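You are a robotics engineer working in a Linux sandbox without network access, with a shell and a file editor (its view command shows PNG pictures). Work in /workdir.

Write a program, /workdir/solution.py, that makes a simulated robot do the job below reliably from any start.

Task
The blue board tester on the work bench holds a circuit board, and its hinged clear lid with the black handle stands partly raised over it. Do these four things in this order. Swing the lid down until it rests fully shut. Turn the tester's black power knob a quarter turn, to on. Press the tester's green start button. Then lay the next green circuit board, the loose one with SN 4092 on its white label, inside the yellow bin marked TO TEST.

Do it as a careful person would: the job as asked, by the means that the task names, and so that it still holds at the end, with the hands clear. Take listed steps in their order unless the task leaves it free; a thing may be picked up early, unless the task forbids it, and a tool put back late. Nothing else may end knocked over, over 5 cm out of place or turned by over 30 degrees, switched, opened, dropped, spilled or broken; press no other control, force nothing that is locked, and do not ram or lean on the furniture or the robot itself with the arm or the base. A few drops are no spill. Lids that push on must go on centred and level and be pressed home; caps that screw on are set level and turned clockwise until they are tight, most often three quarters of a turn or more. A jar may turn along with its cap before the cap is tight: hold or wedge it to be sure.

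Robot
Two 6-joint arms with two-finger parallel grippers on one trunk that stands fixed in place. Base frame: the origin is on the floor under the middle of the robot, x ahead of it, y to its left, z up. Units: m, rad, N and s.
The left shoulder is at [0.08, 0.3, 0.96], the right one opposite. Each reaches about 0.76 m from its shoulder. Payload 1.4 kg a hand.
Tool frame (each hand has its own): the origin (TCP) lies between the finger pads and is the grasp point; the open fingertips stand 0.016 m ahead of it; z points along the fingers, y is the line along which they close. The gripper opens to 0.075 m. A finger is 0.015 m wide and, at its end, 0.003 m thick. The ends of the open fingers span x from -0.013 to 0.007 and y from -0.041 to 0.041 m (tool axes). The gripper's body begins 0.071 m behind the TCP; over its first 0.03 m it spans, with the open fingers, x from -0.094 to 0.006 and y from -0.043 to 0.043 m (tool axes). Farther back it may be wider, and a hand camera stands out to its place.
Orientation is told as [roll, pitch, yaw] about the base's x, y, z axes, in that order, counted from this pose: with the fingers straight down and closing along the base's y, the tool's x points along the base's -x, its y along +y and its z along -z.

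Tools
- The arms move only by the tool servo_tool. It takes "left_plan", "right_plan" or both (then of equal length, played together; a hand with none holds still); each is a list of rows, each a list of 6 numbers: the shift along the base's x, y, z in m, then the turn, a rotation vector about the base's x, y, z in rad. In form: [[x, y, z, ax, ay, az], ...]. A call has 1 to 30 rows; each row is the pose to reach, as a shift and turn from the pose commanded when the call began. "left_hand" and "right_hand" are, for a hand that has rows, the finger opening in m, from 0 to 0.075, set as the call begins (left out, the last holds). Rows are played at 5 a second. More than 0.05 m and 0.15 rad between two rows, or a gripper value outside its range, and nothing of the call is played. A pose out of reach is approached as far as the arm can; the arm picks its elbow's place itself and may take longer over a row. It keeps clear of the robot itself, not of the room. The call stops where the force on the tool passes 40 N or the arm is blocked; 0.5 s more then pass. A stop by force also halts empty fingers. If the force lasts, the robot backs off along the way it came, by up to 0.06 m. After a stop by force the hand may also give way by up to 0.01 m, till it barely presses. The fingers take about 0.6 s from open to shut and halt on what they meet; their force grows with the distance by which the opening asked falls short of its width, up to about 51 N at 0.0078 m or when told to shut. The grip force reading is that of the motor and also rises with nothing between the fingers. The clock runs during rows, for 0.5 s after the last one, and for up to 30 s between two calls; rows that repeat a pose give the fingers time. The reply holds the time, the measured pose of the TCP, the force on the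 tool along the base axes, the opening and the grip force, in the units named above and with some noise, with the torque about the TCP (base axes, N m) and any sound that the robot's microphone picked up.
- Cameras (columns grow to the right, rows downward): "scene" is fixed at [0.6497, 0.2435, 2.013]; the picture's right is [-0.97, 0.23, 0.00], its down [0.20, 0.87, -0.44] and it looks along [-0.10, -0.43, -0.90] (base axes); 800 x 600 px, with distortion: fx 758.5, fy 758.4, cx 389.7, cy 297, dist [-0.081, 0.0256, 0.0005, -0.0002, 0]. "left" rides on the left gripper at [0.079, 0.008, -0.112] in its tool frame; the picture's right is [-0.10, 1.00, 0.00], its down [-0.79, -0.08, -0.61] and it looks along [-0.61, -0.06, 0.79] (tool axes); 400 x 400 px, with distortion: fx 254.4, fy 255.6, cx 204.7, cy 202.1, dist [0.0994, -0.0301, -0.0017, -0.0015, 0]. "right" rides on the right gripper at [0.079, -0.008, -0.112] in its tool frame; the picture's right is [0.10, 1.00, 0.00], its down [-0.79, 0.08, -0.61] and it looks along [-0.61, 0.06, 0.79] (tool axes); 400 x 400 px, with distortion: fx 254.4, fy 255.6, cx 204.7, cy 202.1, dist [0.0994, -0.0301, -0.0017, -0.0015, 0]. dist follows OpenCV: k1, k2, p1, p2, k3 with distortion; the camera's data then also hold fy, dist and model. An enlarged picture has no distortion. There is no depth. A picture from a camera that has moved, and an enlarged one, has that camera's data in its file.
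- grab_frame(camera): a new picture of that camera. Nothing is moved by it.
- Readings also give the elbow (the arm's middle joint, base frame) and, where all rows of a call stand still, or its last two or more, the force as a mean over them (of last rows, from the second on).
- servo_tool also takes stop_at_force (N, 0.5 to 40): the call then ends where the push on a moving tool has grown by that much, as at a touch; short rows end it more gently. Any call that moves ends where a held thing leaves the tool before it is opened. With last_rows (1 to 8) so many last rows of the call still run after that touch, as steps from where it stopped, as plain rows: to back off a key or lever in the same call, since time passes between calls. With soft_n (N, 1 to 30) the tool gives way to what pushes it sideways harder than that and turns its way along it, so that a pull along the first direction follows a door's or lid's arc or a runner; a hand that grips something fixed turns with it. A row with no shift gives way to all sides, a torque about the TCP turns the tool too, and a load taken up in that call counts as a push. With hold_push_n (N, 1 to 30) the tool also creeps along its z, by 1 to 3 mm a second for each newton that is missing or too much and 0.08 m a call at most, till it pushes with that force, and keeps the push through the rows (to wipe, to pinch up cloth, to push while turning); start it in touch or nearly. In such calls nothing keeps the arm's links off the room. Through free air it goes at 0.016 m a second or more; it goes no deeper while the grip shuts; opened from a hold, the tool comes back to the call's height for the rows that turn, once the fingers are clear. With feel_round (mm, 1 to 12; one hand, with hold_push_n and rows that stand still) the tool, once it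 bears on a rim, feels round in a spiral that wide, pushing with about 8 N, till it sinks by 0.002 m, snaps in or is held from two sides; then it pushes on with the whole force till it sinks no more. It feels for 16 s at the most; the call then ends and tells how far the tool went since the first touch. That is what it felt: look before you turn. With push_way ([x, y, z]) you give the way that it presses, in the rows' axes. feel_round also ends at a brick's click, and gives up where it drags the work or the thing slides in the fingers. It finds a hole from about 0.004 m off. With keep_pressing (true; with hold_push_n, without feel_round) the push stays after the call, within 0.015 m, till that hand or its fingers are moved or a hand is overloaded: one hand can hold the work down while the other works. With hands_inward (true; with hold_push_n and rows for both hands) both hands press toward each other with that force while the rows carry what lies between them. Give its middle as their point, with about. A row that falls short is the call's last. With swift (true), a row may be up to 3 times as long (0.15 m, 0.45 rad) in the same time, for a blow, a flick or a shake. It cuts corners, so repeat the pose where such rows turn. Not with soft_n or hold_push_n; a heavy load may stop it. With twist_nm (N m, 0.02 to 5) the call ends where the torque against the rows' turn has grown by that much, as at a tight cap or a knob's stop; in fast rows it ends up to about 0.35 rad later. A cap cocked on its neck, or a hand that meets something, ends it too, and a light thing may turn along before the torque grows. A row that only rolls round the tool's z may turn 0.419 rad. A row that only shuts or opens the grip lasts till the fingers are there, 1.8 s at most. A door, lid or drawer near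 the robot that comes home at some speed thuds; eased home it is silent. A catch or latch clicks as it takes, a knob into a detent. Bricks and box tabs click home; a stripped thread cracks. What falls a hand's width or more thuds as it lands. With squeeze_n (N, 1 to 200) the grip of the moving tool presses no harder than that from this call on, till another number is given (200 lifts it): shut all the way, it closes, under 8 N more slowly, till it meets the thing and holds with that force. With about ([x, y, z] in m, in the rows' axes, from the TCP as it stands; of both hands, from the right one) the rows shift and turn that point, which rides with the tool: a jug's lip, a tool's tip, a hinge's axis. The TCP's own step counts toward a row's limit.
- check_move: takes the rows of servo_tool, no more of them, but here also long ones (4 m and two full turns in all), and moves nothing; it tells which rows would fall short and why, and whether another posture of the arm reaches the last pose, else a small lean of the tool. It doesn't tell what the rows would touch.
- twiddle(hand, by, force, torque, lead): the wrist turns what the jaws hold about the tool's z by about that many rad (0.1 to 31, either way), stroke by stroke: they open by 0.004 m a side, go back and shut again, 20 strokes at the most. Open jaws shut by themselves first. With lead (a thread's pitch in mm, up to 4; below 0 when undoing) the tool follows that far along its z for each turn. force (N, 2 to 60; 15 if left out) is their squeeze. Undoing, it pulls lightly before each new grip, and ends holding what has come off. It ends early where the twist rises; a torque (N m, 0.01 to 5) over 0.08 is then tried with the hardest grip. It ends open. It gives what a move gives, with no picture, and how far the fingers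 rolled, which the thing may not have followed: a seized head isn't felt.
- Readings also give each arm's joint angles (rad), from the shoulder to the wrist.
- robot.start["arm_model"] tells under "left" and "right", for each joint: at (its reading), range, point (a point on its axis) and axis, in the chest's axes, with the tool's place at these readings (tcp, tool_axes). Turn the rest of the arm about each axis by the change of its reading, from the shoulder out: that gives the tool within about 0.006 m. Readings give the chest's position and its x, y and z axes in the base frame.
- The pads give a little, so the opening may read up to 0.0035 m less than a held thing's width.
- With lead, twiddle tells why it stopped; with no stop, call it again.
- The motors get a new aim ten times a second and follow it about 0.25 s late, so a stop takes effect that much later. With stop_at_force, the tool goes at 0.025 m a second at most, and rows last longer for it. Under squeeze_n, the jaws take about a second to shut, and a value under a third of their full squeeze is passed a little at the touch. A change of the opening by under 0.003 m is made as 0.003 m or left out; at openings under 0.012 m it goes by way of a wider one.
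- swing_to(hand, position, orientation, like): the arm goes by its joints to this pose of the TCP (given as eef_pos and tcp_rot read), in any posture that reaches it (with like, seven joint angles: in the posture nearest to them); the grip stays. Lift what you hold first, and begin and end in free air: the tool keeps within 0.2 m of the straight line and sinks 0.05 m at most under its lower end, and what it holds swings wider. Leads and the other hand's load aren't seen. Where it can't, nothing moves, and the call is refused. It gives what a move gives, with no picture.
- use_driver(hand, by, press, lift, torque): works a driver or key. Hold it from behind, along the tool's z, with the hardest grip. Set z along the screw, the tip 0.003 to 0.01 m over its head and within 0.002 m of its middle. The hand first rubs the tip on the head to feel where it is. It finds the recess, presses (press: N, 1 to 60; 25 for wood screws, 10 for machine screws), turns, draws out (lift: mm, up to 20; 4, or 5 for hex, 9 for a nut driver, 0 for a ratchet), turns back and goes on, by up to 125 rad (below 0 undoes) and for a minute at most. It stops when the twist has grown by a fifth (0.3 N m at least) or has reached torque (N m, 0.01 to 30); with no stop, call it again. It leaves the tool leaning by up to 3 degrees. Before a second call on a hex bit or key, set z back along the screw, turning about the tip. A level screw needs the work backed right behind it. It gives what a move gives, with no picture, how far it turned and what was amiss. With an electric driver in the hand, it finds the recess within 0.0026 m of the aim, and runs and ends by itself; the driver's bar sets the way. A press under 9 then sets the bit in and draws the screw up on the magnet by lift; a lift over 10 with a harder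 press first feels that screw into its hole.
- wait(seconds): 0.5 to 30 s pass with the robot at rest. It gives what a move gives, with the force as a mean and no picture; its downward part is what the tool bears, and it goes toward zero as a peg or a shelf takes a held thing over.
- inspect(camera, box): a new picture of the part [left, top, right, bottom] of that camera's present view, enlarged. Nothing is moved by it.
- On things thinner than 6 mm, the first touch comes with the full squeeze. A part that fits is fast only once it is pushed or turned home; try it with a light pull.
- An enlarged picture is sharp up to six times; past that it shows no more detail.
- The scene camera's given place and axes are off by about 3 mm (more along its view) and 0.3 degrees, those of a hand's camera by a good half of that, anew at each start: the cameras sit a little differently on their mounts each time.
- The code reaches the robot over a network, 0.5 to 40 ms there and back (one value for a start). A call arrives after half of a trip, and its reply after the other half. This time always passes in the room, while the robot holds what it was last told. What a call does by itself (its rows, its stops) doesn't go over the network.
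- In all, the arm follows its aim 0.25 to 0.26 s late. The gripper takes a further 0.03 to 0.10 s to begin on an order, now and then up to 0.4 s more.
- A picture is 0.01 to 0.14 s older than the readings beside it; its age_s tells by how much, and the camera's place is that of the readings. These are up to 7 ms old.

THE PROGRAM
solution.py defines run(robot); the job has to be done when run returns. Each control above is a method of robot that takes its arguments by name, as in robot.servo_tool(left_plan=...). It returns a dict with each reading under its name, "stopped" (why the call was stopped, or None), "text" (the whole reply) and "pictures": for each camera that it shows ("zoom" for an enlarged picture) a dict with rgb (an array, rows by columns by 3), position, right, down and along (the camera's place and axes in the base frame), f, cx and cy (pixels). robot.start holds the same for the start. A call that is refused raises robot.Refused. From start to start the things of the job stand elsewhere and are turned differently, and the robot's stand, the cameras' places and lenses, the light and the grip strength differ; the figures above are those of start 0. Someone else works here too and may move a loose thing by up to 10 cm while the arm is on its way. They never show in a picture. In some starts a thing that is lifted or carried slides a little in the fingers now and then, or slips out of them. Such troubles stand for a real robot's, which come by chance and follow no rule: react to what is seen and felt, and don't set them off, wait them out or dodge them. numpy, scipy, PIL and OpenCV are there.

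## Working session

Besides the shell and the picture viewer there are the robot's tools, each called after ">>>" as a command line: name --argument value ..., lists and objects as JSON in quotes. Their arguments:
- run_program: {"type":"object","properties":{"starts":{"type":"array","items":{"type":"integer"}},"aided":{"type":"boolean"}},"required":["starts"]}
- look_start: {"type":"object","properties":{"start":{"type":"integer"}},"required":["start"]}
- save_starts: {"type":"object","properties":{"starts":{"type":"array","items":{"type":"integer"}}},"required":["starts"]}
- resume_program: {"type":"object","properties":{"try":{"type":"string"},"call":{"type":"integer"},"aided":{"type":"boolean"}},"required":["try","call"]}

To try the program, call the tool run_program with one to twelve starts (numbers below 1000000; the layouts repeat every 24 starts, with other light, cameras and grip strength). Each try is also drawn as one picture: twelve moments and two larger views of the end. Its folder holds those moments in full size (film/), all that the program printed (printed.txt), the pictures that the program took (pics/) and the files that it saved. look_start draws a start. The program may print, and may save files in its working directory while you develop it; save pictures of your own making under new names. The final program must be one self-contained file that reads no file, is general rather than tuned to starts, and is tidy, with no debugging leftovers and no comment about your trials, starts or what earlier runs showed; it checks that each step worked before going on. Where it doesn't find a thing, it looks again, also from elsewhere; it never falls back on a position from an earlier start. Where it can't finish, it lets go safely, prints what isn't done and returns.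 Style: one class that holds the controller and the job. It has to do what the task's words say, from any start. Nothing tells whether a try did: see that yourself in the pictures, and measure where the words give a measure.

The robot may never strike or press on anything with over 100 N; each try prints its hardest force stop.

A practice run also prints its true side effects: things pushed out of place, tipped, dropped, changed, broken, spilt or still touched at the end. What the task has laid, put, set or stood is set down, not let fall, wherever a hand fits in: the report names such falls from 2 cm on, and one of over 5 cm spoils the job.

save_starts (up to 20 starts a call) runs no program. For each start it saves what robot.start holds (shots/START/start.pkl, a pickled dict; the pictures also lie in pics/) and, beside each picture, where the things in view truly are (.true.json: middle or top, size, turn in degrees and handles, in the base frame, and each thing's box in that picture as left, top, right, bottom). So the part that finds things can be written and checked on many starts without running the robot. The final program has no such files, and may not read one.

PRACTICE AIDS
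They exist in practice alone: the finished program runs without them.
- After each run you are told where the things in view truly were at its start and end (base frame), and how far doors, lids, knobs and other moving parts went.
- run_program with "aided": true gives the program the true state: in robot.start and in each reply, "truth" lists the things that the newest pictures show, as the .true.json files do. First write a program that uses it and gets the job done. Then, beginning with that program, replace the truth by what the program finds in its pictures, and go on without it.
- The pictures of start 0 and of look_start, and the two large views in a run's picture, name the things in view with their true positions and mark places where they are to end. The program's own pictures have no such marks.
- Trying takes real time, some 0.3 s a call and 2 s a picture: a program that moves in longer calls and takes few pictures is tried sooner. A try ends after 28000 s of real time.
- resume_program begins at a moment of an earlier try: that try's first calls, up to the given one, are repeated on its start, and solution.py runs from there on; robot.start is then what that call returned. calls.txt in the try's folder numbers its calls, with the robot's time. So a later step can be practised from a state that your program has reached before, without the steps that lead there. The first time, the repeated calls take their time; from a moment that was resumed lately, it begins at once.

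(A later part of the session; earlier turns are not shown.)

>>> run_program --starts '[53668,143402,154611,165821,177030,188240,199449,210659,221870,233079,244289,255501]'

```text
start 53668: the program ran to its end; ended at 163 s after 95 calls; force stops 0; side effects: none; picture: runs/025_start53668/film.png
truly, at the start (base frame, m): tester lid middle [0.812, 0.15, 1.056], turned to 35.0 degrees (shut 0.0, open 100.0); tester power switch middle [0.647, 0.06, 0.966], turned to 0.0 degrees (shut 0.0, open 90.0); green start button middle [0.645, 0.24, 0.961], slid to -0.0 (shut 0.0, open 0.004); circuit board middle [0.472, 0.261, 0.887], turned 67.0 degrees; test bin top [0.495, -0.008, 0.884], turned 122.0 degrees; to test bin middle [0.495, -0.008, 0.91], turned 122.0 degrees; circuit board middle [0.668, -0.198, 0.918], turned 179.0 degrees; circuit board middle [0.668, -0.31, 0.918], turned 180.0 degrees
truly, at the end (base frame, m): tester lid middle [0.793, 0.15, 0.998], turned to 0.0 degrees (shut 0.0, open 100.0); tester power switch middle [0.647, 0.06, 0.966], turned to 90.0 degrees (shut 0.0, open 90.0); green start button middle [0.645, 0.24, 0.961], slid to -0.0 (shut 0.0, open 0.004); circuit board middle [0.504, -0.021, 0.891], turned 20.0 degrees; test bin top [0.495, -0.008, 0.884], turned 122.0 degrees; white near button middle [0.394, -0.73, 0.904], slid to -0.0 (shut 0.0, open 0.004); black far button middle [0.394, -0.78, 0.904], slid to -0.0 (shut 0.0, open 0.004); drive switch middle [0.495, -0.735, 0.909], turned to 0.0 degrees (shut 0.0, open 90.0); clamp switch middle [0.495, -0.81, 0.909], turned to 0.0 degrees (shut 0.0, open 90.0)
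truly, parts that move: tester lid turns from 0 (shut) to 100 (open) degrees: 35 at the start, -0 to 35 on the way, 0 at the end; tester power switch turns from 0 (shut) to 90 (open) degrees: 0 at the start, 0 to 90 on the way, 90 at the end; green start button slides from 0 (shut) to 4 (open) mm: -0 at the start, -0 to 4 on the way, -0 at the end; yellow read button slides from 0 (shut) to 4 (open) mm: -0 at the start, -0 to -0 on the way, -0 at the end; white near button slides from 0 (shut) to 4 (open) mm: -0 at the start, -0 to -0 on the way, -0 at the end; black far button slides from 0 (shut) to 4 (open) mm: -0 at the start, -0 to -0 on the way, -0 at the end; drive switch turns from 0 (shut) to 90 (open) degrees: 0 at the start, 0 to 0 on the way, 0 at the end; clamp switch turns from 0 (shut) to 90 (open) degrees: 0 at the start, 0 to 0 on the way, 0 at the end
sim 162 s real 272 s

start 143402: the program ran to its end; ended at 180 s after 103 calls; force stops 0; side effects: none; picture: runs/025_start143402/film.png
truly, at the start (base frame, m): tester lid middle [0.812, -0.15, 1.056], turned to 35.0 degrees (shut 0.0, open 100.0); tester power switch middle [0.647, -0.24, 0.966], turned to 0.0 degrees (shut 0.0, open 90.0); green start button middle [0.645, -0.06, 0.961], slid to -0.0 (shut 0.0, open 0.004); circuit board middle [0.464, 0.135, 0.887], turned -140.0 degrees; test bin top [0.447, -0.153, 0.884], turned 14.0 degrees; to test bin middle [0.447, -0.153, 0.91], turned 14.0 degrees; passed bin middle [0.68, 0.35, 0.91], turned -180.0 degrees; circuit board middle [0.668, -0.498, 0.918], turned 179.0 degrees; yellow read button middle [0.745, 0.222, 0.914], slid to -0.0 (shut 0.0, open 0.004); rework bin middle [0.68, 0.485, 0.91], turned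 -180.0 degrees
truly, at the end (base frame, m): tester lid middle [0.793, -0.15, 0.998], turned to 0.0 degrees (shut 0.0, open 100.0); tester power switch middle [0.647, -0.24, 0.966], turned to 90.0 degrees (shut 0.0, open 90.0); green start button middle [0.645, -0.06, 0.961], slid to -0.0 (shut 0.0, open 0.004); circuit board middle [0.466, -0.157, 0.891], turned 105.0 degrees; test bin top [0.447, -0.153, 0.884], turned 14.0 degrees; to test bin middle [0.447, -0.153, 0.91], turned 14.0 degrees
truly, parts that move: tester lid turns from 0 (shut) to 100 (open) degrees: 35 at the start, 0 to 35 on the way, 0 at the end; tester power switch turns from 0 (shut) to 90 (open) degrees: 0 at the start, 0 to 90 on the way, 90 at the end; green start button slides from 0 (shut) to 4 (open) mm: -0 at the start, -0 to 4 on the way, -0 at the end; yellow read button slides from 0 (shut) to 4 (open) mm: -0 at the start, -0 to -0 on the way, -0 at the end
sim 179 s real 296 s

start 154611: the program ran to its end; ended at 164 s after 95 calls; force stops 0; side effects: none; picture: runs/025_start154611/film.png
truly, at the start (base frame, m): tester lid middle [0.812, -0.25, 1.056], turned to 35.0 degrees (shut 0.0, open 100.0); tester power switch middle [0.647, -0.34, 0.966], turned to 0.0 degrees (shut 0.0, open 90.0); green start button middle [0.645, -0.16, 0.961], slid to -0.0 (shut 0.0, open 0.004); circuit board middle [0.385, 0.092, 0.887], turned -41.0 degrees; test bin top [0.472, -0.235, 0.884], turned -168.0 degrees; to test bin middle [0.472, -0.235, 0.91], turned -168.0 degrees; passed bin middle [0.68, 0.25, 0.91], turned -180.0 degrees; rework bin middle [0.68, 0.385, 0.91], turned -180.0 degrees; circuit board middle [0.668, -0.598, 0.918], turned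 179.0 degrees
truly, at the end (base frame, m): tester lid middle [0.793, -0.25, 0.998], turned to -0.0 degrees (shut 0.0, open 100.0); tester power switch middle [0.647, -0.34, 0.966], turned to 89.5 degrees (shut 0.0, open 90.0); green start button middle [0.645, -0.16, 0.961], slid to -0.0 (shut 0.0, open 0.004); circuit board middle [0.459, -0.244, 0.891], turned -168.0 degrees; test bin top [0.471, -0.235, 0.884], turned -168.0 degrees; to test bin middle [0.471, -0.235, 0.91], turned -168.0 degrees
truly, parts that move: tester lid turns from 0 (shut) to 100 (open) degrees: 35 at the start, -0 to 35 on the way, -0 at the end; tester power switch turns from 0 (shut) to 90 (open) degrees: 0 at the start, 0 to 89.5 on the way, 89.5 at the end; green start button slides from 0 (shut) to 4 (open) mm: -0 at the start, -0 to 4 on the way, -0 at the end; yellow read button slides from 0 (shut) to 4 (open) mm: -0 at the start, -0 to -0 on the way, -0 at the end
sim 164 s real 253 s

start 165821: the program ran to its end; ended at 188 s after 111 calls; force stops 0; side effects: none; picture: runs/025_start165821/film.png
truly, at the start (base frame, m): tester lid middle [0.812, 0.15, 1.056], turned to 35.0 degrees (shut 0.0, open 100.0); tester power switch middle [0.647, 0.06, 0.966], turned to 0.0 degrees (shut 0.0, open 90.0); green start button middle [0.645, 0.24, 0.961], slid to -0.0 (shut 0.0, open 0.004); circuit board middle [0.459, 0.179, 0.887], turned -92.0 degrees; test bin top [0.391, -0.079, 0.884], turned 100.0 degrees; to test bin middle [0.391, -0.079, 0.91], turned 100.0 degrees; circuit board middle [0.668, -0.198, 0.918], turned 179.0 degrees; circuit board middle [0.668, -0.31, 0.918], turned 180.0 degrees; circuit board middle [0.668, -0.422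, 0.918], turned -180.0 degrees; circuit board middle [0.741, -0.198, 0.918], turned -179.0 degrees
truly, at the end (base frame, m): tester lid middle [0.793, 0.15, 0.998], turned to 0.0 degrees (shut 0.0, open 100.0); tester power switch middle [0.647, 0.06, 0.966], turned to 90.0 degrees (shut 0.0, open 90.0); green start button middle [0.645, 0.24, 0.961], slid to -0.0 (shut 0.0, open 0.004); circuit board middle [0.403, -0.075, 0.891], turned -170.0 degrees; test bin top [0.391, -0.079, 0.884], turned 100.0 degrees; white near button middle [0.394, -0.73, 0.904], slid to -0.0 (shut 0.0, open 0.004); drive switch middle [0.495, -0.735, 0.909], turned to 0.0 degrees (shut 0.0, open 90.0); to test bin middle [0.391, -0.079, 0.91], turned 100.0 degrees
truly, parts that move: tester lid turns from 0 (shut) to 100 (open) degrees: 35 at the start, -0 to 35 on the way, 0 at the end; tester power switch turns from 0 (shut) to 90 (open) degrees: 0 at the start, 0 to 90 on the way, 90 at the end; green start button slides from 0 (shut) to 4 (open) mm: -0 at the start, -0 to 4 on the way, -0 at the end; yellow read button slides from 0 (shut) to 4 (open) mm: -0 at the start, -0 to -0 on the way, -0 at the end; white near button slides from 0 (shut) to 4 (open) mm: -0 at the start, -0 to -0 on the way, -0 at the end; drive switch turns from 0 (shut) to 90 (open) degrees: 0 at the start, 0 to 0 on the way, 0 at the end
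sim 187 s real 307 s

start 177030: the program ran to its end; ended at 160 s after 96 calls; force stops 0; side effects: none; picture: runs/025_start177030/film.png
truly, at the start (base frame, m): tester lid middle [0.812, 0.15, 1.056], turned to 35.0 degrees (shut 0.0, open 100.0); tester power switch middle [0.647, 0.06, 0.966], turned to 0.0 degrees (shut 0.0, open 90.0); green start button middle [0.645, 0.24, 0.961], slid to -0.0 (shut 0.0, open 0.004); circuit board middle [0.445, 0.292, 0.887], turned -160.0 degrees; test bin top [0.398, 0.083, 0.884], turned 65.0 degrees; to test bin middle [0.398, 0.083, 0.91], turned 65.0 degrees; circuit board middle [0.668, -0.198, 0.918], turned 179.0 degrees; circuit board middle [0.668, -0.31, 0.918], turned 180.0 degrees
truly, at the end (base frame, m): tester lid middle [0.793, 0.15, 0.998], turned to -0.0 degrees (shut 0.0, open 100.0); tester power switch middle [0.647, 0.06, 0.966], turned to 89.6 degrees (shut 0.0, open 90.0); green start button middle [0.645, 0.24, 0.961], slid to -0.0 (shut 0.0, open 0.004); circuit board middle [0.404, 0.088, 0.891], turned 156.0 degrees; test bin top [0.398, 0.083, 0.884], turned 65.0 degrees; white near button middle [0.394, -0.73, 0.904], slid to -0.0 (shut 0.0, open 0.004); black far button middle [0.394, -0.78, 0.904], slid to -0.0 (shut 0.0, open 0.004); drive switch middle [0.495, -0.735, 0.909], turned to 0.0 degrees (shut 0.0, open 90.0); to test bin middle [0.398, 0.083, 0.91], turned 65.0 degrees; clamp switch middle [0.495, -0.81, 0.909], turned to 0.0 degrees (shut 0.0, open 90.0)
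truly, parts that move: tester lid turns from 0 (shut) to 100 (open) degrees: 35 at the start, -0 to 35 on the way, -0 at the end; tester power switch turns from 0 (shut) to 90 (open) degrees: 0 at the start, 0 to 89.6 on the way, 89.6 at the end; green start button slides from 0 (shut) to 4 (open) mm: -0 at the start, -0 to 4 on the way, -0 at the end; yellow read button slides from 0 (shut) to 4 (open) mm: -0 at the start, -0 to -0 on the way, -0 at the end; white near button slides from 0 (shut) to 4 (open) mm: -0 at the start, -0 to -0 on the way, -0 at the end; black far button slides from 0 (shut) to 4 (open) mm: -0 at the start, -0 to -0 on the way, -0 at the end; drive switch turns from 0 (shut) to 90 (open) degrees: 0 at the start, 0 to 0 on the way, 0 at the end; clamp switch turns from 0 (shut) to 90 (open) degrees: 0 at the start, 0 to 0 on the way, 0 at the end
sim 159 s real 258 s

start 188240: the program ran to its end; ended at 161 s after 95 calls; force stops 0; side effects: none; picture: runs/025_start188240/film.png
truly, at the start (base frame, m): tester lid middle [0.812, -0.25, 1.056], turned to 35.0 degrees (shut 0.0, open 100.0); tester power switch middle [0.647, -0.34, 0.966], turned to 0.0 degrees (shut 0.0, open 90.0); green start button middle [0.645, -0.16, 0.961], slid to -0.0 (shut 0.0, open 0.004); circuit board middle [0.482, 0.104, 0.887], turned -73.0 degrees; test bin top [0.492, -0.138, 0.884], turned -16.0 degrees; to test bin middle [0.492, -0.138, 0.91], turned -16.0 degrees; passed bin middle [0.68, 0.25, 0.91], turned -180.0 degrees; rework bin middle [0.68, 0.385, 0.91], turned -180.0 degrees
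truly, at the end (base frame, m): tester lid middle [0.793, -0.25, 0.998], turned to 0.0 degrees (shut 0.0, open 100.0); tester power switch middle [0.647, -0.34, 0.966], turned to 89.2 degrees (shut 0.0, open 90.0); green start button middle [0.645, -0.16, 0.961], slid to -0.0 (shut 0.0, open 0.004); circuit board middle [0.51, -0.14, 0.891], turned -16.0 degrees; test bin top [0.492, -0.138, 0.884], turned -16.0 degrees
truly, parts that move: tester lid turns from 0 (shut) to 100 (open) degrees: 35 at the start, -0 to 35 on the way, 0 at the end; tester power switch turns from 0 (shut) to 90 (open) degrees: 0 at the start, 0 to 90 on the way, 89.2 at the end; green start button slides from 0 (shut) to 4 (open) mm: -0 at the start, -0 to 4 on the way, -0 at the end; yellow read button slides from 0 (shut) to 4 (open) mm: -0 at the start, -0 to -0 on the way, -0 at the end
sim 161 s real 265 s

start 199449: the program ran to its end; ended at 160 s after 94 calls; force stops 0; side effects: none; picture: runs/025_start199449/film.png
truly, at the start (base frame, m): tester lid middle [0.812, -0.15, 1.056], turned to 35.0 degrees (shut 0.0, open 100.0); tester power switch middle [0.647, -0.24, 0.966], turned to 0.0 degrees (shut 0.0, open 90.0); green start button middle [0.645, -0.06, 0.961], slid to -0.0 (shut 0.0, open 0.004); circuit board middle [0.404, -0.228, 0.887], turned 70.0 degrees; test bin top [0.434, -0.404, 0.884], turned -84.0 degrees; to test bin middle [0.434, -0.404, 0.91], turned -84.0 degrees; passed bin middle [0.68, 0.35, 0.91], turned -180.0 degrees; rework bin middle [0.68, 0.485, 0.91], turned -180.0 degrees
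truly, at the end (base frame, m): tester lid middle [0.793, -0.15, 0.998], turned to 0.0 degrees (shut 0.0, open 100.0); tester power switch middle [0.647, -0.24, 0.966], turned to 90.0 degrees (shut 0.0, open 90.0); green start button middle [0.645, -0.06, 0.961], slid to -0.0 (shut 0.0, open 0.004); circuit board middle [0.44, -0.422, 0.891], turned 6.0 degrees; test bin top [0.434, -0.404, 0.884], turned -83.0 degrees; to test bin middle [0.434, -0.404, 0.91], turned -83.0 degrees
truly, parts that move: tester lid turns from 0 (shut) to 100 (open) degrees: 35 at the start, -0 to 35 on the way, 0 at the end; tester power switch turns from 0 (shut) to 90 (open) degrees: 0 at the start, 0 to 90 on the way, 90 at the end; green start button slides from 0 (shut) to 4 (open) mm: -0 at the start, -0 to 4 on the way, -0 at the end; yellow read button slides from 0 (shut) to 4 (open) mm: -0 at the start, -0 to -0 on the way, -0 at the end
sim 159 s real 247 s

start 210659: the program ran to its end; ended at 183 s after 100 calls; force stops 0; side effects: none; picture: runs/025_start210659/film.png
truly, at the start (base frame, m): tester lid middle [0.812, -0.1, 1.056], turned to 35.0 degrees (shut 0.0, open 100.0); tester power switch middle [0.647, -0.19, 0.966], turned to 0.0 degrees (shut 0.0, open 90.0); green start button middle [0.645, -0.01, 0.961], slid to -0.0 (shut 0.0, open 0.004); circuit board middle [0.517, 0.13, 0.887], turned -165.0 degrees; test bin top [0.472, -0.115, 0.884], turned -115.0 degrees; to test bin middle [0.472, -0.115, 0.91], turned -115.0 degrees; passed bin middle [0.68, 0.4, 0.91], turned -180.0 degrees; circuit board middle [0.668, -0.448, 0.918], turned 179.0 degrees; yellow read button middle [0.745, 0.272, 0.914], slid to -0.0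 (shut 0.0, open 0.004)
truly, at the end (base frame, m): tester lid middle [0.793, -0.1, 0.998], turned to 0.0 degrees (shut 0.0, open 100.0); tester power switch middle [0.647, -0.19, 0.966], turned to 90.0 degrees (shut 0.0, open 90.0); green start button middle [0.645, -0.01, 0.961], slid to -0.0 (shut 0.0, open 0.004); circuit board middle [0.477, -0.12, 0.891], turned 154.0 degrees; test bin top [0.472, -0.115, 0.884], turned -115.0 degrees
truly, parts that move: tester lid turns from 0 (shut) to 100 (open) degrees: 35 at the start, -0 to 35 on the way, 0 at the end; tester power switch turns from 0 (shut) to 90 (open) degrees: 0 at the start, 0 to 90 on the way, 90 at the end; green start button slides from 0 (shut) to 4 (open) mm: -0 at the start, -0 to 4 on the way, -0 at the end; yellow read button slides from 0 (shut) to 4 (open) mm: -0 at the start, -0 to -0 on the way, -0 at the end
sim 182 s real 292 s

start 221870: the program ran to its end; ended at 154 s after 92 calls; force stops 0; side effects: none; picture: runs/025_start221870/film.png
truly, at the start (base frame, m): tester lid middle [0.812, -0.25, 1.056], turned to 35.0 degrees (shut 0.0, open 100.0); tester power switch middle [0.647, -0.34, 0.966], turned to 0.0 degrees (shut 0.0, open 90.0); green start button middle [0.645, -0.16, 0.961], slid to -0.0 (shut 0.0, open 0.004); circuit board middle [0.373, -0.072, 0.887], turned 179.0 degrees; test bin top [0.468, -0.288, 0.884], turned 138.0 degrees; to test bin middle [0.468, -0.288, 0.91], turned 138.0 degrees; passed bin middle [0.68, 0.25, 0.91], turned -180.0 degrees; rework bin middle [0.68, 0.385, 0.91], turned -180.0 degrees; circuit board middle [0.668, -0.598, 0.918], turned 179.0 degrees
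truly, at the end (base frame, m): tester lid middle [0.793, -0.25, 0.998], turned to 0.0 degrees (shut 0.0, open 100.0); tester power switch middle [0.647, -0.34, 0.966], turned to 89.4 degrees (shut 0.0, open 90.0); green start button middle [0.645, -0.16, 0.961], slid to -0.0 (shut 0.0, open 0.004); circuit board middle [0.457, -0.278, 0.891], turned -132.0 degrees; test bin top [0.468, -0.288, 0.884], turned 138.0 degrees; to test bin middle [0.468, -0.288, 0.91], turned 138.0 degrees
truly, parts that move: tester lid turns from 0 (shut) to 100 (open) degrees: 35 at the start, -0 to 35 on the way, 0 at the end; tester power switch turns from 0 (shut) to 90 (open) degrees: 0 at the start, 0 to 89.4 on the way, 89.4 at the end; green start button slides from 0 (shut) to 4 (open) mm: -0 at the start, -0 to 4 on the way, -0 at the end; yellow read button slides from 0 (shut) to 4 (open) mm: -0 at the start, -0 to -0 on the way, -0 at the end
sim 153 s real 254 s

start 233079: the program ran to its end; ended at 162 s after 95 calls; force stops 0; side effects: none; picture: runs/025_start233079/film.png
truly, at the start (base frame, m): tester lid middle [0.812, -0.25, 1.056], turned to 35.0 degrees (shut 0.0, open 100.0); tester power switch middle [0.647, -0.34, 0.966], turned to 0.0 degrees (shut 0.0, open 90.0); green start button middle [0.645, -0.16, 0.961], slid to -0.0 (shut 0.0, open 0.004); circuit board middle [0.443, 0.059, 0.887], turned -39.0 degrees; test bin top [0.529, -0.344, 0.884], turned 98.0 degrees; to test bin middle [0.529, -0.344, 0.91], turned 98.0 degrees; passed bin middle [0.68, 0.25, 0.91], turned -180.0 degrees; rework bin middle [0.68, 0.385, 0.91], turned -180.0 degrees
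truly, at the end (base frame, m): tester lid middle [0.793, -0.25, 0.998], turned to 0.0 degrees (shut 0.0, open 100.0); tester power switch middle [0.647, -0.34, 0.966], turned to 89.9 degrees (shut 0.0, open 90.0); green start button middle [0.645, -0.16, 0.961], slid to -0.0 (shut 0.0, open 0.004); circuit board middle [0.539, -0.359, 0.891], turned -83.0 degrees; test bin top [0.529, -0.344, 0.884], turned 98.0 degrees; to test bin middle [0.529, -0.344, 0.91], turned 98.0 degrees
truly, parts that move: tester lid turns from 0 (shut) to 100 (open) degrees: 35 at the start, -0 to 35 on the way, 0 at the end; tester power switch turns from 0 (shut) to 90 (open) degrees: 0 at the start, 0 to 89.9 on the way, 89.9 at the end; green start button slides from 0 (shut) to 4 (open) mm: -0 at the start, -0 to 4 on the way, -0 at the end; yellow read button slides from 0 (shut) to 4 (open) mm: -0 at the start, -0 to -0 on the way, -0 at the end
sim 161 s real 271 s

start 244289: the program ran to its end; ended at 155 s after 94 calls; force stops 0; side effects: none; picture: runs/025_start244289/film.png
truly, at the start (base frame, m): tester lid middle [0.812, -0.25, 1.056], turned to 35.0 degrees (shut 0.0, open 100.0); tester power switch middle [0.647, -0.34, 0.966], turned to 0.0 degrees (shut 0.0, open 90.0); green start button middle [0.645, -0.16, 0.961], slid to -0.0 (shut 0.0, open 0.004); circuit board middle [0.519, 0.053, 0.887], turned -138.0 degrees; test bin top [0.536, -0.167, 0.884], turned 94.0 degrees; to test bin middle [0.536, -0.167, 0.91], turned 94.0 degrees; passed bin middle [0.68, 0.25, 0.91], turned -180.0 degrees; rework bin middle [0.68, 0.385, 0.91], turned -180.0 degrees
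truly, at the end (base frame, m): tester lid middle [0.793, -0.25, 0.998], turned to 0.0 degrees (shut 0.0, open 100.0); tester power switch middle [0.647, -0.34, 0.966], turned to 89.5 degrees (shut 0.0, open 90.0); green start button middle [0.645, -0.16, 0.961], slid to -0.0 (shut 0.0, open 0.004); circuit board middle [0.556, -0.148, 0.891], turned -176.0 degrees; test bin top [0.536, -0.167, 0.884], turned 94.0 degrees
truly, parts that move: tester lid turns from 0 (shut) to 100 (open) degrees: 35 at the start, -0 to 35 on the way, 0 at the end; tester power switch turns from 0 (shut) to 90 (open) degrees: 0 at the start, 0 to 89.5 on the way, 89.5 at the end; green start button slides from 0 (shut) to 4 (open) mm: -0 at the start, -0 to 4 on the way, -0 at the end; yellow read button slides from 0 (shut) to 4 (open) mm: -0 at the start, -0 to -0 on the way, -0 at the end
sim 154 s real 243 s

start 255501: the program ran to its end; ended at 162 s after 93 calls; force stops 0; side effects: none; picture: runs/025_start255501/film.png
truly, at the start (base frame, m): tester lid middle [0.812, 0.35, 1.056], turned to 35.0 degrees (shut 0.0, open 100.0); tester power switch middle [0.647, 0.26, 0.966], turned to 0.0 degrees (shut 0.0, open 90.0); green start button middle [0.645, 0.44, 0.961], slid to -0.0 (shut 0.0, open 0.004); circuit board middle [0.432, 0.202, 0.887], turned 81.0 degrees; test bin top [0.477, 0.051, 0.884], turned 82.0 degrees; to test bin middle [0.477, 0.051, 0.91], turned 82.0 degrees; white near button middle [0.394, -0.53, 0.904], slid to -0.0 (shut 0.0, open 0.004); black far button middle [0.394, -0.58, 0.904], slid to -0.0 (shut 0.0, open 0.004); drive switch middle [0.495, -0.535, 0.909], turned to 0.0 degrees (shut 0.0, open 90.0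); circuit board middle [0.668, -0.222, 0.918], turned -180.0 degrees; circuit board middle [0.668, -0.334, 0.918], turned -180.0 degrees; circuit board middle [0.668, -0.11, 0.918], turned 180.0 degrees; clamp switch middle [0.495, -0.61, 0.909], turned to 0.0 degrees (shut 0.0, open 90.0); circuit board middle [0.668, 0.002, 0.918], turned 179.0 degrees
truly, at the end (base frame, m): tester lid middle [0.793, 0.35, 0.998], turned to 0.0 degrees (shut 0.0, open 100.0); tester power switch middle [0.647, 0.26, 0.966], turned to 90.0 degrees (shut 0.0, open 90.0); green start button middle [0.645, 0.44, 0.961], slid to -0.0 (shut 0.0, open 0.004); circuit board middle [0.48, 0.071, 0.891], turned 172.0 degrees; test bin top [0.477, 0.051, 0.884], turned 82.0 degrees; white near button middle [0.394, -0.53, 0.904], slid to -0.0 (shut 0.0, open 0.004); black far button middle [0.394, -0.58, 0.904], slid to -0.0 (shut 0.0, open 0.004); red stop button middle [0.405, -0.695, 0.918], slid to 0.0 (shut 0.0, open 0.007); drive switch middle [0.495, -0.535, 0.909], turned to 0.0 degrees (shut 0.0, open 90.0); clamp switch middle [0.495, -0.61, 0.909], turned to 0.0 degrees (shut 0.0, open 90.0)
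truly, parts that move: tester lid turns from 0 (shut) to 100 (open) degrees: 35 at the start, -0 to 35 on the way, 0 at the end; tester power switch turns from 0 (shut) to 90 (open) degrees: 0 at the start, 0 to 90 on the way, 90 at the end; green start button slides from 0 (shut) to 4 (open) mm: -0 at the start, -0 to 4 on the way, -0 at the end; white near button slides from 0 (shut) to 4 (open) mm: -0 at the start, -0 to -0 on the way, -0 at the end; black far button slides from 0 (shut) to 4 (open) mm: -0 at the start, -0 to -0 on the way, -0 at the end; drive switch turns from 0 (shut) to 90 (open) degrees: 0 at the start, 0 to 0 on the way, 0 at the end; clamp switch turns from 0 (shut) to 90 (open) degrees: 0 at the start, 0 to 0 on the way, 0 at the end; yellow read button slides from 0 (shut) to 4 (open) mm: -0 at the start, -0 to -0 on the way, -0 at the end
sim 162 s real 251 s
```

```bash
cd /workdir; cp dev/main.py dev/main_025.py; wc dev/main.py; cat dev/build.sh; sed -n 1,330p dev/main.py
```

```text
 1078  6317 57757 dev/main.py
cd /workdir; cat dev/main.py dev/hook.py > solution.py; python3 -c "import ast;ast.parse(open('solution.py').read())"
"""Shut the tester's lid, switch it on, start it, and lay the loose board in the yellow bin.

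Things are found by fitting edge models to the pictures: first in the scene camera, then in the
camera of the working hand, which also tells how far that hand truly lies from its readings.
Poses are 4 x 4 matrices. Lengths are in m, and angles in degrees except for the joints.
"""
from contextlib import suppress
from itertools import product

import cv2
import numpy as np
from scipy.ndimage import grey_closing, map_coordinates, maximum_filter
from scipy.optimize import least_squares
from scipy.spatial.transform import Rotation

HANDS = ("left", "right")
JOINTS = [0, 1, 3, 4, 5, 6]                       # the entries of the readings that are real joints
SLACK = np.array([5, 13, 14, 10, 8, 6]) * 1e-3    # how far each joint trails its command, in rad
STIFFNESS = np.array([80, 80, 80, 10, 10, 10])    # of the joints, in N m per rad
FINGERS_DOWN = np.diag([-1.0, 1.0, -1.0])
TIP_CORNERS = np.array([[0.007, 0, 0.016], [-0.005, 0, 0.016]])    # tool frame
BENCH_GUESS = 0.88                                # where the search begins; the height is measured

# The tester, from the middle of its top plate, with x toward the hinge.
TESTER_HEIGHT = 0.075
HINGE = np.array([0.135, 0, 0.041])
HANDLE = np.array([-0.179, 0, 0.039])             # middle of the bar, from the hinge
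HANDLE_RADIUS = 0.0065
LID_RANGE = 50                                    # from shut to where the handle gets out of reach
LID_SWEEP = 36                                    # the hand begins no lower, to be over the handle
KNOB = np.array([-0.113, -0.09, 0])
KNOB_TOP = 0.026
FIN_WIDTH = 0.011
BUTTON = np.array([-0.115, 0.09, 0.011])

# The board and the bin, from the middle of their undersides.
BOARD_OUTLINE = np.array([[-29, -46], [29, -46], [29, 14], [10, 14], [10, 46], [-29, 46]]) * 1e-3
BOARD_CORNERS = np.c_[BOARD_OUTLINE, np.zeros(len(BOARD_OUTLINE))]
CONNECTOR = np.array([-0.0095, 0.035, 0])
CONNECTOR_SIZE = np.array([0.035, 0.018, 0.0132])
BIN_SIZE = np.array([0.16, 0.115, 0.06])
BIN_WALL = 0.003
BIN_FLOOR = 0.004
OPENING = 0.022                                   # how much wider than the connector the hand opens
CARRY_HEIGHT = 0.08

PALE, BRIGHT, GREEN, YELLOW = range(4)            # the channels that a picture is split into
UNFIT = 10.0                                      # the cost from which a pose is not used


class TesterJob:
    """The controller of both arms, and the job."""

    def __init__(self, robot):
        self.robot = robot
        self.now = robot.start
        self.scene = robot.start["pictures"]["scene"]
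        self.random = np.random.default_rng(0)
        self.chains = {hand: self.chain(robot.start["arm_model"][hand]) for hand in HANDS}
        self.models = self.edge_models()
        self.command = {hand: self.reading(hand) for hand in HANDS}
        self.joints = {hand: self.measured_joints(hand) for hand in HANDS}
        self.lag = {hand: np.zeros(6) for hand in HANDS}
        self.slack = {hand: np.array([-SLACK, SLACK]) for hand in HANDS}
        self.error = {hand: np.eye(4) for hand in HANDS}
        self.load = dict.fromkeys(HANDS)
        self.width = 0.0
        self.taken_at = None
        self.parked = dict.fromkeys(HANDS)
        self.clicked = False
        self.bench = BENCH_GUESS
        self.things = {}
        self.lid_angle = self.knob_angle = 0.0
        self.knob_grip = 0.0115
        self.display = self.idle_display = None
        self.latched = self.pressed = False

    # ---------------------------------------------------------------- geometry

    @staticmethod
    def frame(position=(0, 0, 0), rotation=np.eye(3)):
        position, rotation = np.asarray(position, float), np.asarray(rotation, float)
        pose = np.zeros(np.broadcast_shapes(position.shape[:-1], rotation.shape[:-2]) + (4, 4))
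        pose[..., :3, :3], pose[..., :3, 3], pose[..., 3, 3] = rotation, position, 1
        return pose

    @staticmethod
    def turn(axes, *angles):
        """Rotation matrices for turns about the named, moving axes; the angles broadcast."""
        angles = np.stack(np.broadcast_arrays(*angles), -1)
        turns = Rotation.from_euler(axes, angles.reshape(-1, len(axes)), degrees=True)
        return turns.as_matrix().reshape(angles.shape[:-1] + (3, 3))

    @staticmethod
    def carry(poses, points):
        """Points given in the frames of the poses, told in the outer frame."""
        return points @ np.swapaxes(poses[..., :3, :3], -1, -2) + poses[..., None, :3, 3]

    @staticmethod
    def options(*values):
        """Every combination of the values, as one array for each of them."""
        return np.array(list(product(*values)), float).T

    @staticmethod
    def yaw(pose):
        return np.degrees(np.arctan2(pose[1, 0] - pose[0, 1], pose[0, 0] + pose[1, 1]))

    def raised(self, poses, height):
        return self.frame(np.multiply.outer(height, [0, 0, 1])) @ poses

    def tool_at(self, place, point, rotation):
        """The pose with this rotation that brings a point of the tool to a place."""
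        return self.frame(place - rotation @ point, rotation)

    def pinch(self, place, rotation, width):
        """The pose that centres the pads over a place and has the lowest tip at its height."""
        pose = self.tool_at(place, [-0.001, 0, 0.01], rotation)
        tips = self.carry(pose, TIP_CORNERS)[..., 2].min(-1) - width / 2 * abs(rotation[..., 2, 1])
        return self.raised(pose, place[2] - tips)

    def lid_pose(self, angle):
        return self.things["tester"] @ self.frame(HINGE, self.turn("Y", angle))

    # -------------------------------------------------------------- kinematics

    def chain(self, model):
        """An arm's joints as twists in the base frame, with its tool's pose and its limits."""
        chest = self.frame(self.now["chest position"], np.transpose(self.now["chest axes"]))
        points = self.carry(chest, np.array(model["point"])[JOINTS])
        axes = np.array(model["axis"])[JOINTS] @ chest[:3, :3].T
        axes /= np.linalg.norm(axes, axis=1, keepdims=True)
        twists = np.zeros((6, 4, 4))
        twists[:, :3, :3] = np.cross(np.eye(3), axes[:, None])
        twists[:, :3, 3] = np.cross(points, axes)
        tool = Rotation.from_matrix(np.transpose(model["tool_axes"])).as_matrix()
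        low, high = np.array(model["range"])[JOINTS].T + [[0.05], [-0.05]]
        low[2] = 0.35                             # keeps the elbow short of straight
        return dict(points=points, axes=axes, twists=twists, low=low, high=high,
                    tool=chest @ self.frame(model["tcp"], tool), at=np.array(model["at"])[JOINTS])

    def forward(self, hand, joints):
        """The tool's poses at rows of joint angles, and their Jacobians."""
        chain = self.chains[hand]
        poses, axes, points = np.tile(np.eye(4), (len(joints), 1, 1)), [], []
        for index, twist in enumerate(chain["twists"]):
            axes.append(poses[:, :3, :3] @ chain["axes"][index])
            points.append(poses[:, :3, :3] @ chain["points"][index] + poses[:, :3, 3])
            angle = (joints[:, index] - chain["at"][index])[:, None, None]
            poses = poses + poses @ (np.sin(angle) * twist + (1 - np.cos(angle)) * (twist @ twist))
        poses, axes, points = poses @ chain["tool"], np.stack(axes, 1), np.stack(points, 1)
        return poses, np.concatenate([np.cross(axes, poses[:, None, :3, 3] - points), axes], 2)

    def inverse(self, hand, poses):
        """Joint angles for true poses, and how far they miss. Position goes before rotation."""
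        chain, error = self.chains[hand], self.error[hand]
        poses = np.reshape(poses, (-1, 4, 4))
        places = poses[:, :3, 3] - error[:3, 3]
        rotations = error[:3, :3].T @ poses[:, :3, :3]
        weights = np.repeat([1, 0.06], 3)
        joints = np.tile([0, 0.4, 1.4, 0.6, 1.57, 0], (len(poses), 1))
        miss, todo, trial = np.zeros(len(poses)), np.arange(len(poses)), joints.copy()
        for _ in range(30):
            reached, slopes = self.forward(hand, trial)
            twist = Rotation.from_matrix(rotations[todo] @ np.swapaxes(reached[:, :3, :3], 1, 2))
            rest = np.c_[places[todo] - reached[:, :3, 3], twist.as_rotvec()] * weights
            joints[todo], miss[todo] = trial, np.linalg.norm(rest, axis=1)
            slopes = slopes * weights
            damping = np.multiply.outer(1e-5 + 0.1 * miss[todo], np.eye(6))
            normal, pull = slopes @ np.swapaxes(slopes, 1, 2) + damping, slopes @ rest[..., None]
            wish = trial + np.linalg.solve(normal, pull)[..., 0]
            allowed = np.clip(wish, chain["low"], chain["high"])
            held = 100 * (allowed != wish)[..., None]          # pins a joint at its limit
            step = np.linalg.solve(normal + held * np.eye(6),
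                                   pull + held * (allowed - trial)[..., None])[..., 0]
            size = abs(step).max(1)
            step /= np.maximum(1, size / 0.5)[:, None]
            trial = np.clip(trial + step, chain["low"], chain["high"])
            todo, trial = todo[size > 1e-4], trial[size > 1e-4]
            if not len(todo):
                break
        return joints, miss

    def reading(self, hand):
        rotation = Rotation.from_euler("xyz", self.now[hand + "_tcp_rot"]).as_matrix()
        return self.frame(self.now[hand + "_eef_pos"], rotation @ FINGERS_DOWN)

    def measured_joints(self, hand):
        return np.array(self.now[hand + "_joint angles"])[JOINTS]

    def corrected(self, hand, poses):
        """Where the tool truly is when the motors read these poses."""
        error = self.error[hand]
        return self.frame(poses[..., :3, 3] + error[:3, 3], error[:3, :3] @ poses[..., :3, :3])

    def tool(self, hand):
        return self.corrected(hand, self.reading(hand))

    def goal(self, hand):
        """The true pose that the hand was last sent to."""
        return self.corrected(hand, self.forward(hand, self.joints[hand][None])[0][0])

    def behind(self, hand):
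        """How far each joint is short of its goal."""
        (goal,), (slopes,) = self.forward(hand, self.joints[hand][None])
        reading = self.reading(hand)
        twist = Rotation.from_matrix(goal[:3, :3] @ reading[:3, :3].T).as_rotvec()
        return np.linalg.solve(slopes @ slopes.T + 1e-5 * np.eye(6),
                               slopes @ np.r_[(goal - reading)[:3, 3], twist])

    def gap(self, hand):
        return self.now[hand + "_finger_gap"]

    def bearing(self, hand, place):
        way = place - self.chains[hand]["points"][0]
        return np.degrees(np.arctan2(way[1], way[0]))

    # ---------------------------------------------------------------- planning

    @staticmethod
    def finger_points(gap):
        """Points on the edges of one finger."""
        z = np.linspace(-0.055, 0.016, 11)
        far = np.interp(z, [-0.05, -0.04, -0.02, 0, 0.016], [-0.095, -0.06, -0.038, -0.02, -0.005])
        thick = np.interp(z, [-0.055, -0.02, 0, 0.016], [0.031, 0.013, 0.007, 0.003])
        return np.vstack([np.c_[x, gap / 2 + y, z]
                          for x in (0 * z + 0.007, far) for y in (0 * z, thick)])

    def clearance(self, hand, poses, gap=None, load=None):
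        """The room around the hand at each pose; with a gap or a load, around these too."""
        body = self.options([-0.094, -0.06, -0.03, 0.006], [-0.046, 0, 0.046], [-0.065, -0.09]).T
        camera = self.options([0.072, 0.102], [-0.025, 0.025], [-0.135, -0.105]).T
        points = np.vstack([body, camera, [[0.03, 0, -0.13], [0.05, 0, -0.125]]])
        room = self.carry(poses, points)[..., 2].min(-1) - self.bench
        if gap is not None:
            finger = self.finger_points(gap)
            points = np.vstack([points, finger, finger * [1, -1, 1]])
        points = self.carry(poses, points)
        if load is not None:
            rim = np.vstack([self.edges(BOARD_OUTLINE, 0, 0, 0, 0, 0.02)[:, :3], BOARD_CORNERS])
            points = np.concatenate([points, self.carry(poses @ load, rim)], -2)
        for pose, half in self.obstacles():
            beyond = abs(self.carry(np.linalg.inv(pose), points)) - half
            outside = np.sqrt((np.maximum(beyond, 0) ** 2).sum(-1))
            room = np.minimum(room, (outside + np.minimum(beyond.max(-1), 0)).min(-1))
        return room

    def obstacles(self):
        """Boxes, as pose and half size: the tester's parts, its row, and the bin's walls."""
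        boxes = []
        if "tester" in self.things:
            tester = self.things["tester"]
            boxes += [(tester @ self.frame([0, 0, -0.05]), [0.16, 0.14, 0.05]),
                      (tester @ self.frame([0.1, 0, -0.05]), [0.24, 1.0, 0.045]),
                      (tester @ self.frame(KNOB), [0.018, 0.018, KNOB_TOP]),
                      (tester @ self.frame(BUTTON), [0.013, 0.013, 0.002]),
                      (self.lid_pose(self.lid_angle) @ self.frame([-0.095, 0, 0.015]),
                       [0.095, 0.105, 0.03])]
        if "bin" in self.things:
            for axis, side in product((0, 1), (-1, 1)):
                middle, half = BIN_SIZE * [0, 0, 0.5], BIN_SIZE / 2
                middle[axis], half[axis] = side * (half[axis] - BIN_WALL / 2), BIN_WALL / 2
                boxes.append((self.things["bin"] @ self.frame(middle), half))
        return boxes

    def cost(self, hand, poses, gap=None, load=None):
        """How awkward each pose is: near the joints' limits, out of reach, or short of room."""
        chain, shape = self.chains[hand], poses.shape[:-2]
        joints, miss = self.inverse(hand, poses)
        margin = np.minimum(joints - chain["low"], chain["high"] - joints)
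        cost = 2 * (np.maximum(0, 1 - margin / [0.3, 0.3, 0.6, 0.3, 0.3, 0.3]) ** 2).sum(1)
        cost = (cost + 1500 * miss).reshape(shape)
        near = cost < UNFIT
        if near.any():
            load = None if load is None else np.broadcast_to(load, poses.shape)[near]
            room = self.clearance(hand, poses[near], gap, load)
            cost[near] += 5 * np.maximum(0, 1 - room / 0.025) ** 2 + UNFIT * (room < 0.004)
        return cost

    def choose(self, paths_for, what, hands=HANDS):
        """The hand and the path that cost least; paths_for gives a hand's paths and penalties."""
        offers = []
        for hand in hands:
            paths, penalty = paths_for(hand)
            cost = self.cost(hand, paths).max(1) + penalty
            offers.append((cost.min(), hand, paths[cost.argmin()]))
        cost, hand, path = min(offers, key=lambda offer: offer[0])
        if cost > 2 * UNFIT:
            raise RuntimeError(f"the {what} is out of reach")
        return hand, path

    # ------------------------------------------------------------------ motion

    def play(self, hand, commands, **settings):
        """Send motor poses to the servo. False if the arm was stopped on the way."""
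        origin = self.command[hand]
        turns = Rotation.from_matrix(commands[:, :3, :3] @ origin[:3, :3].T).as_rotvec()
        rows = np.c_[commands[:, :3, 3] - origin[:3, 3], turns]
        self.now = self.robot.servo_tool(**{hand + "_plan": rows.tolist()}, **settings)
        self.clicked |= "click" in str(self.now.get("heard"))
        self.command[hand] = commands[-1]
        if self.gap(hand) < self.width / 2:
            self.load[hand] = None
        if self.now["stopped"]:
            self.command[hand] = self.reading(hand)
            self.joints[hand], self.lag[hand] = self.measured_joints(hand), np.zeros(6)
        return not self.now["stopped"]

    def follow(self, hand, path, pace=1.0):
        """Play a path of joint angles, easing in and out and leading each joint by its slack."""
        self.parked[hand] = None
        before, knots = self.joints[hand] - self.behind(hand), [self.joints[hand] + self.lag[hand]]
        for after in np.atleast_2d(path):
            self.lag[hand] = np.clip(self.lag[hand] + 4 * (after - before), *self.slack[hand])
            knots.append(after + self.lag[hand])
            before = after
        self.joints[hand], knots = before, np.array(knots)
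        motion = (np.diff(knots, axis=0)[:, None] @ self.forward(hand, knots[1:])[1])[:, 0]
        rows = np.maximum(np.linalg.norm(motion[:, :3], axis=1) / 0.035,
                          np.linalg.norm(motion[:, 3:], axis=1) / 0.11)
        rows = np.r_[0, np.cumsum(rows / pace + 1e-6)]
        ends = np.linspace(0, rows[-1], int(rows[-1] / 19) + 2)
        for first, last in zip(ends, ends[1:]):
            phases = np.linspace(0, np.pi / 2, int(1.35 * (last - first)) + 5)
            times = first + (last - first) * np.sin(np.r_[phases[1:], phases[-1]]) ** 2
            joints = np.stack([np.interp(times, rows, joint) for joint in knots.T], 1)
            if not self.play(hand, self.forward(hand, joints)[0]):
                return False
        return True

    def line(self, hand, pose, pace=1.0):
```

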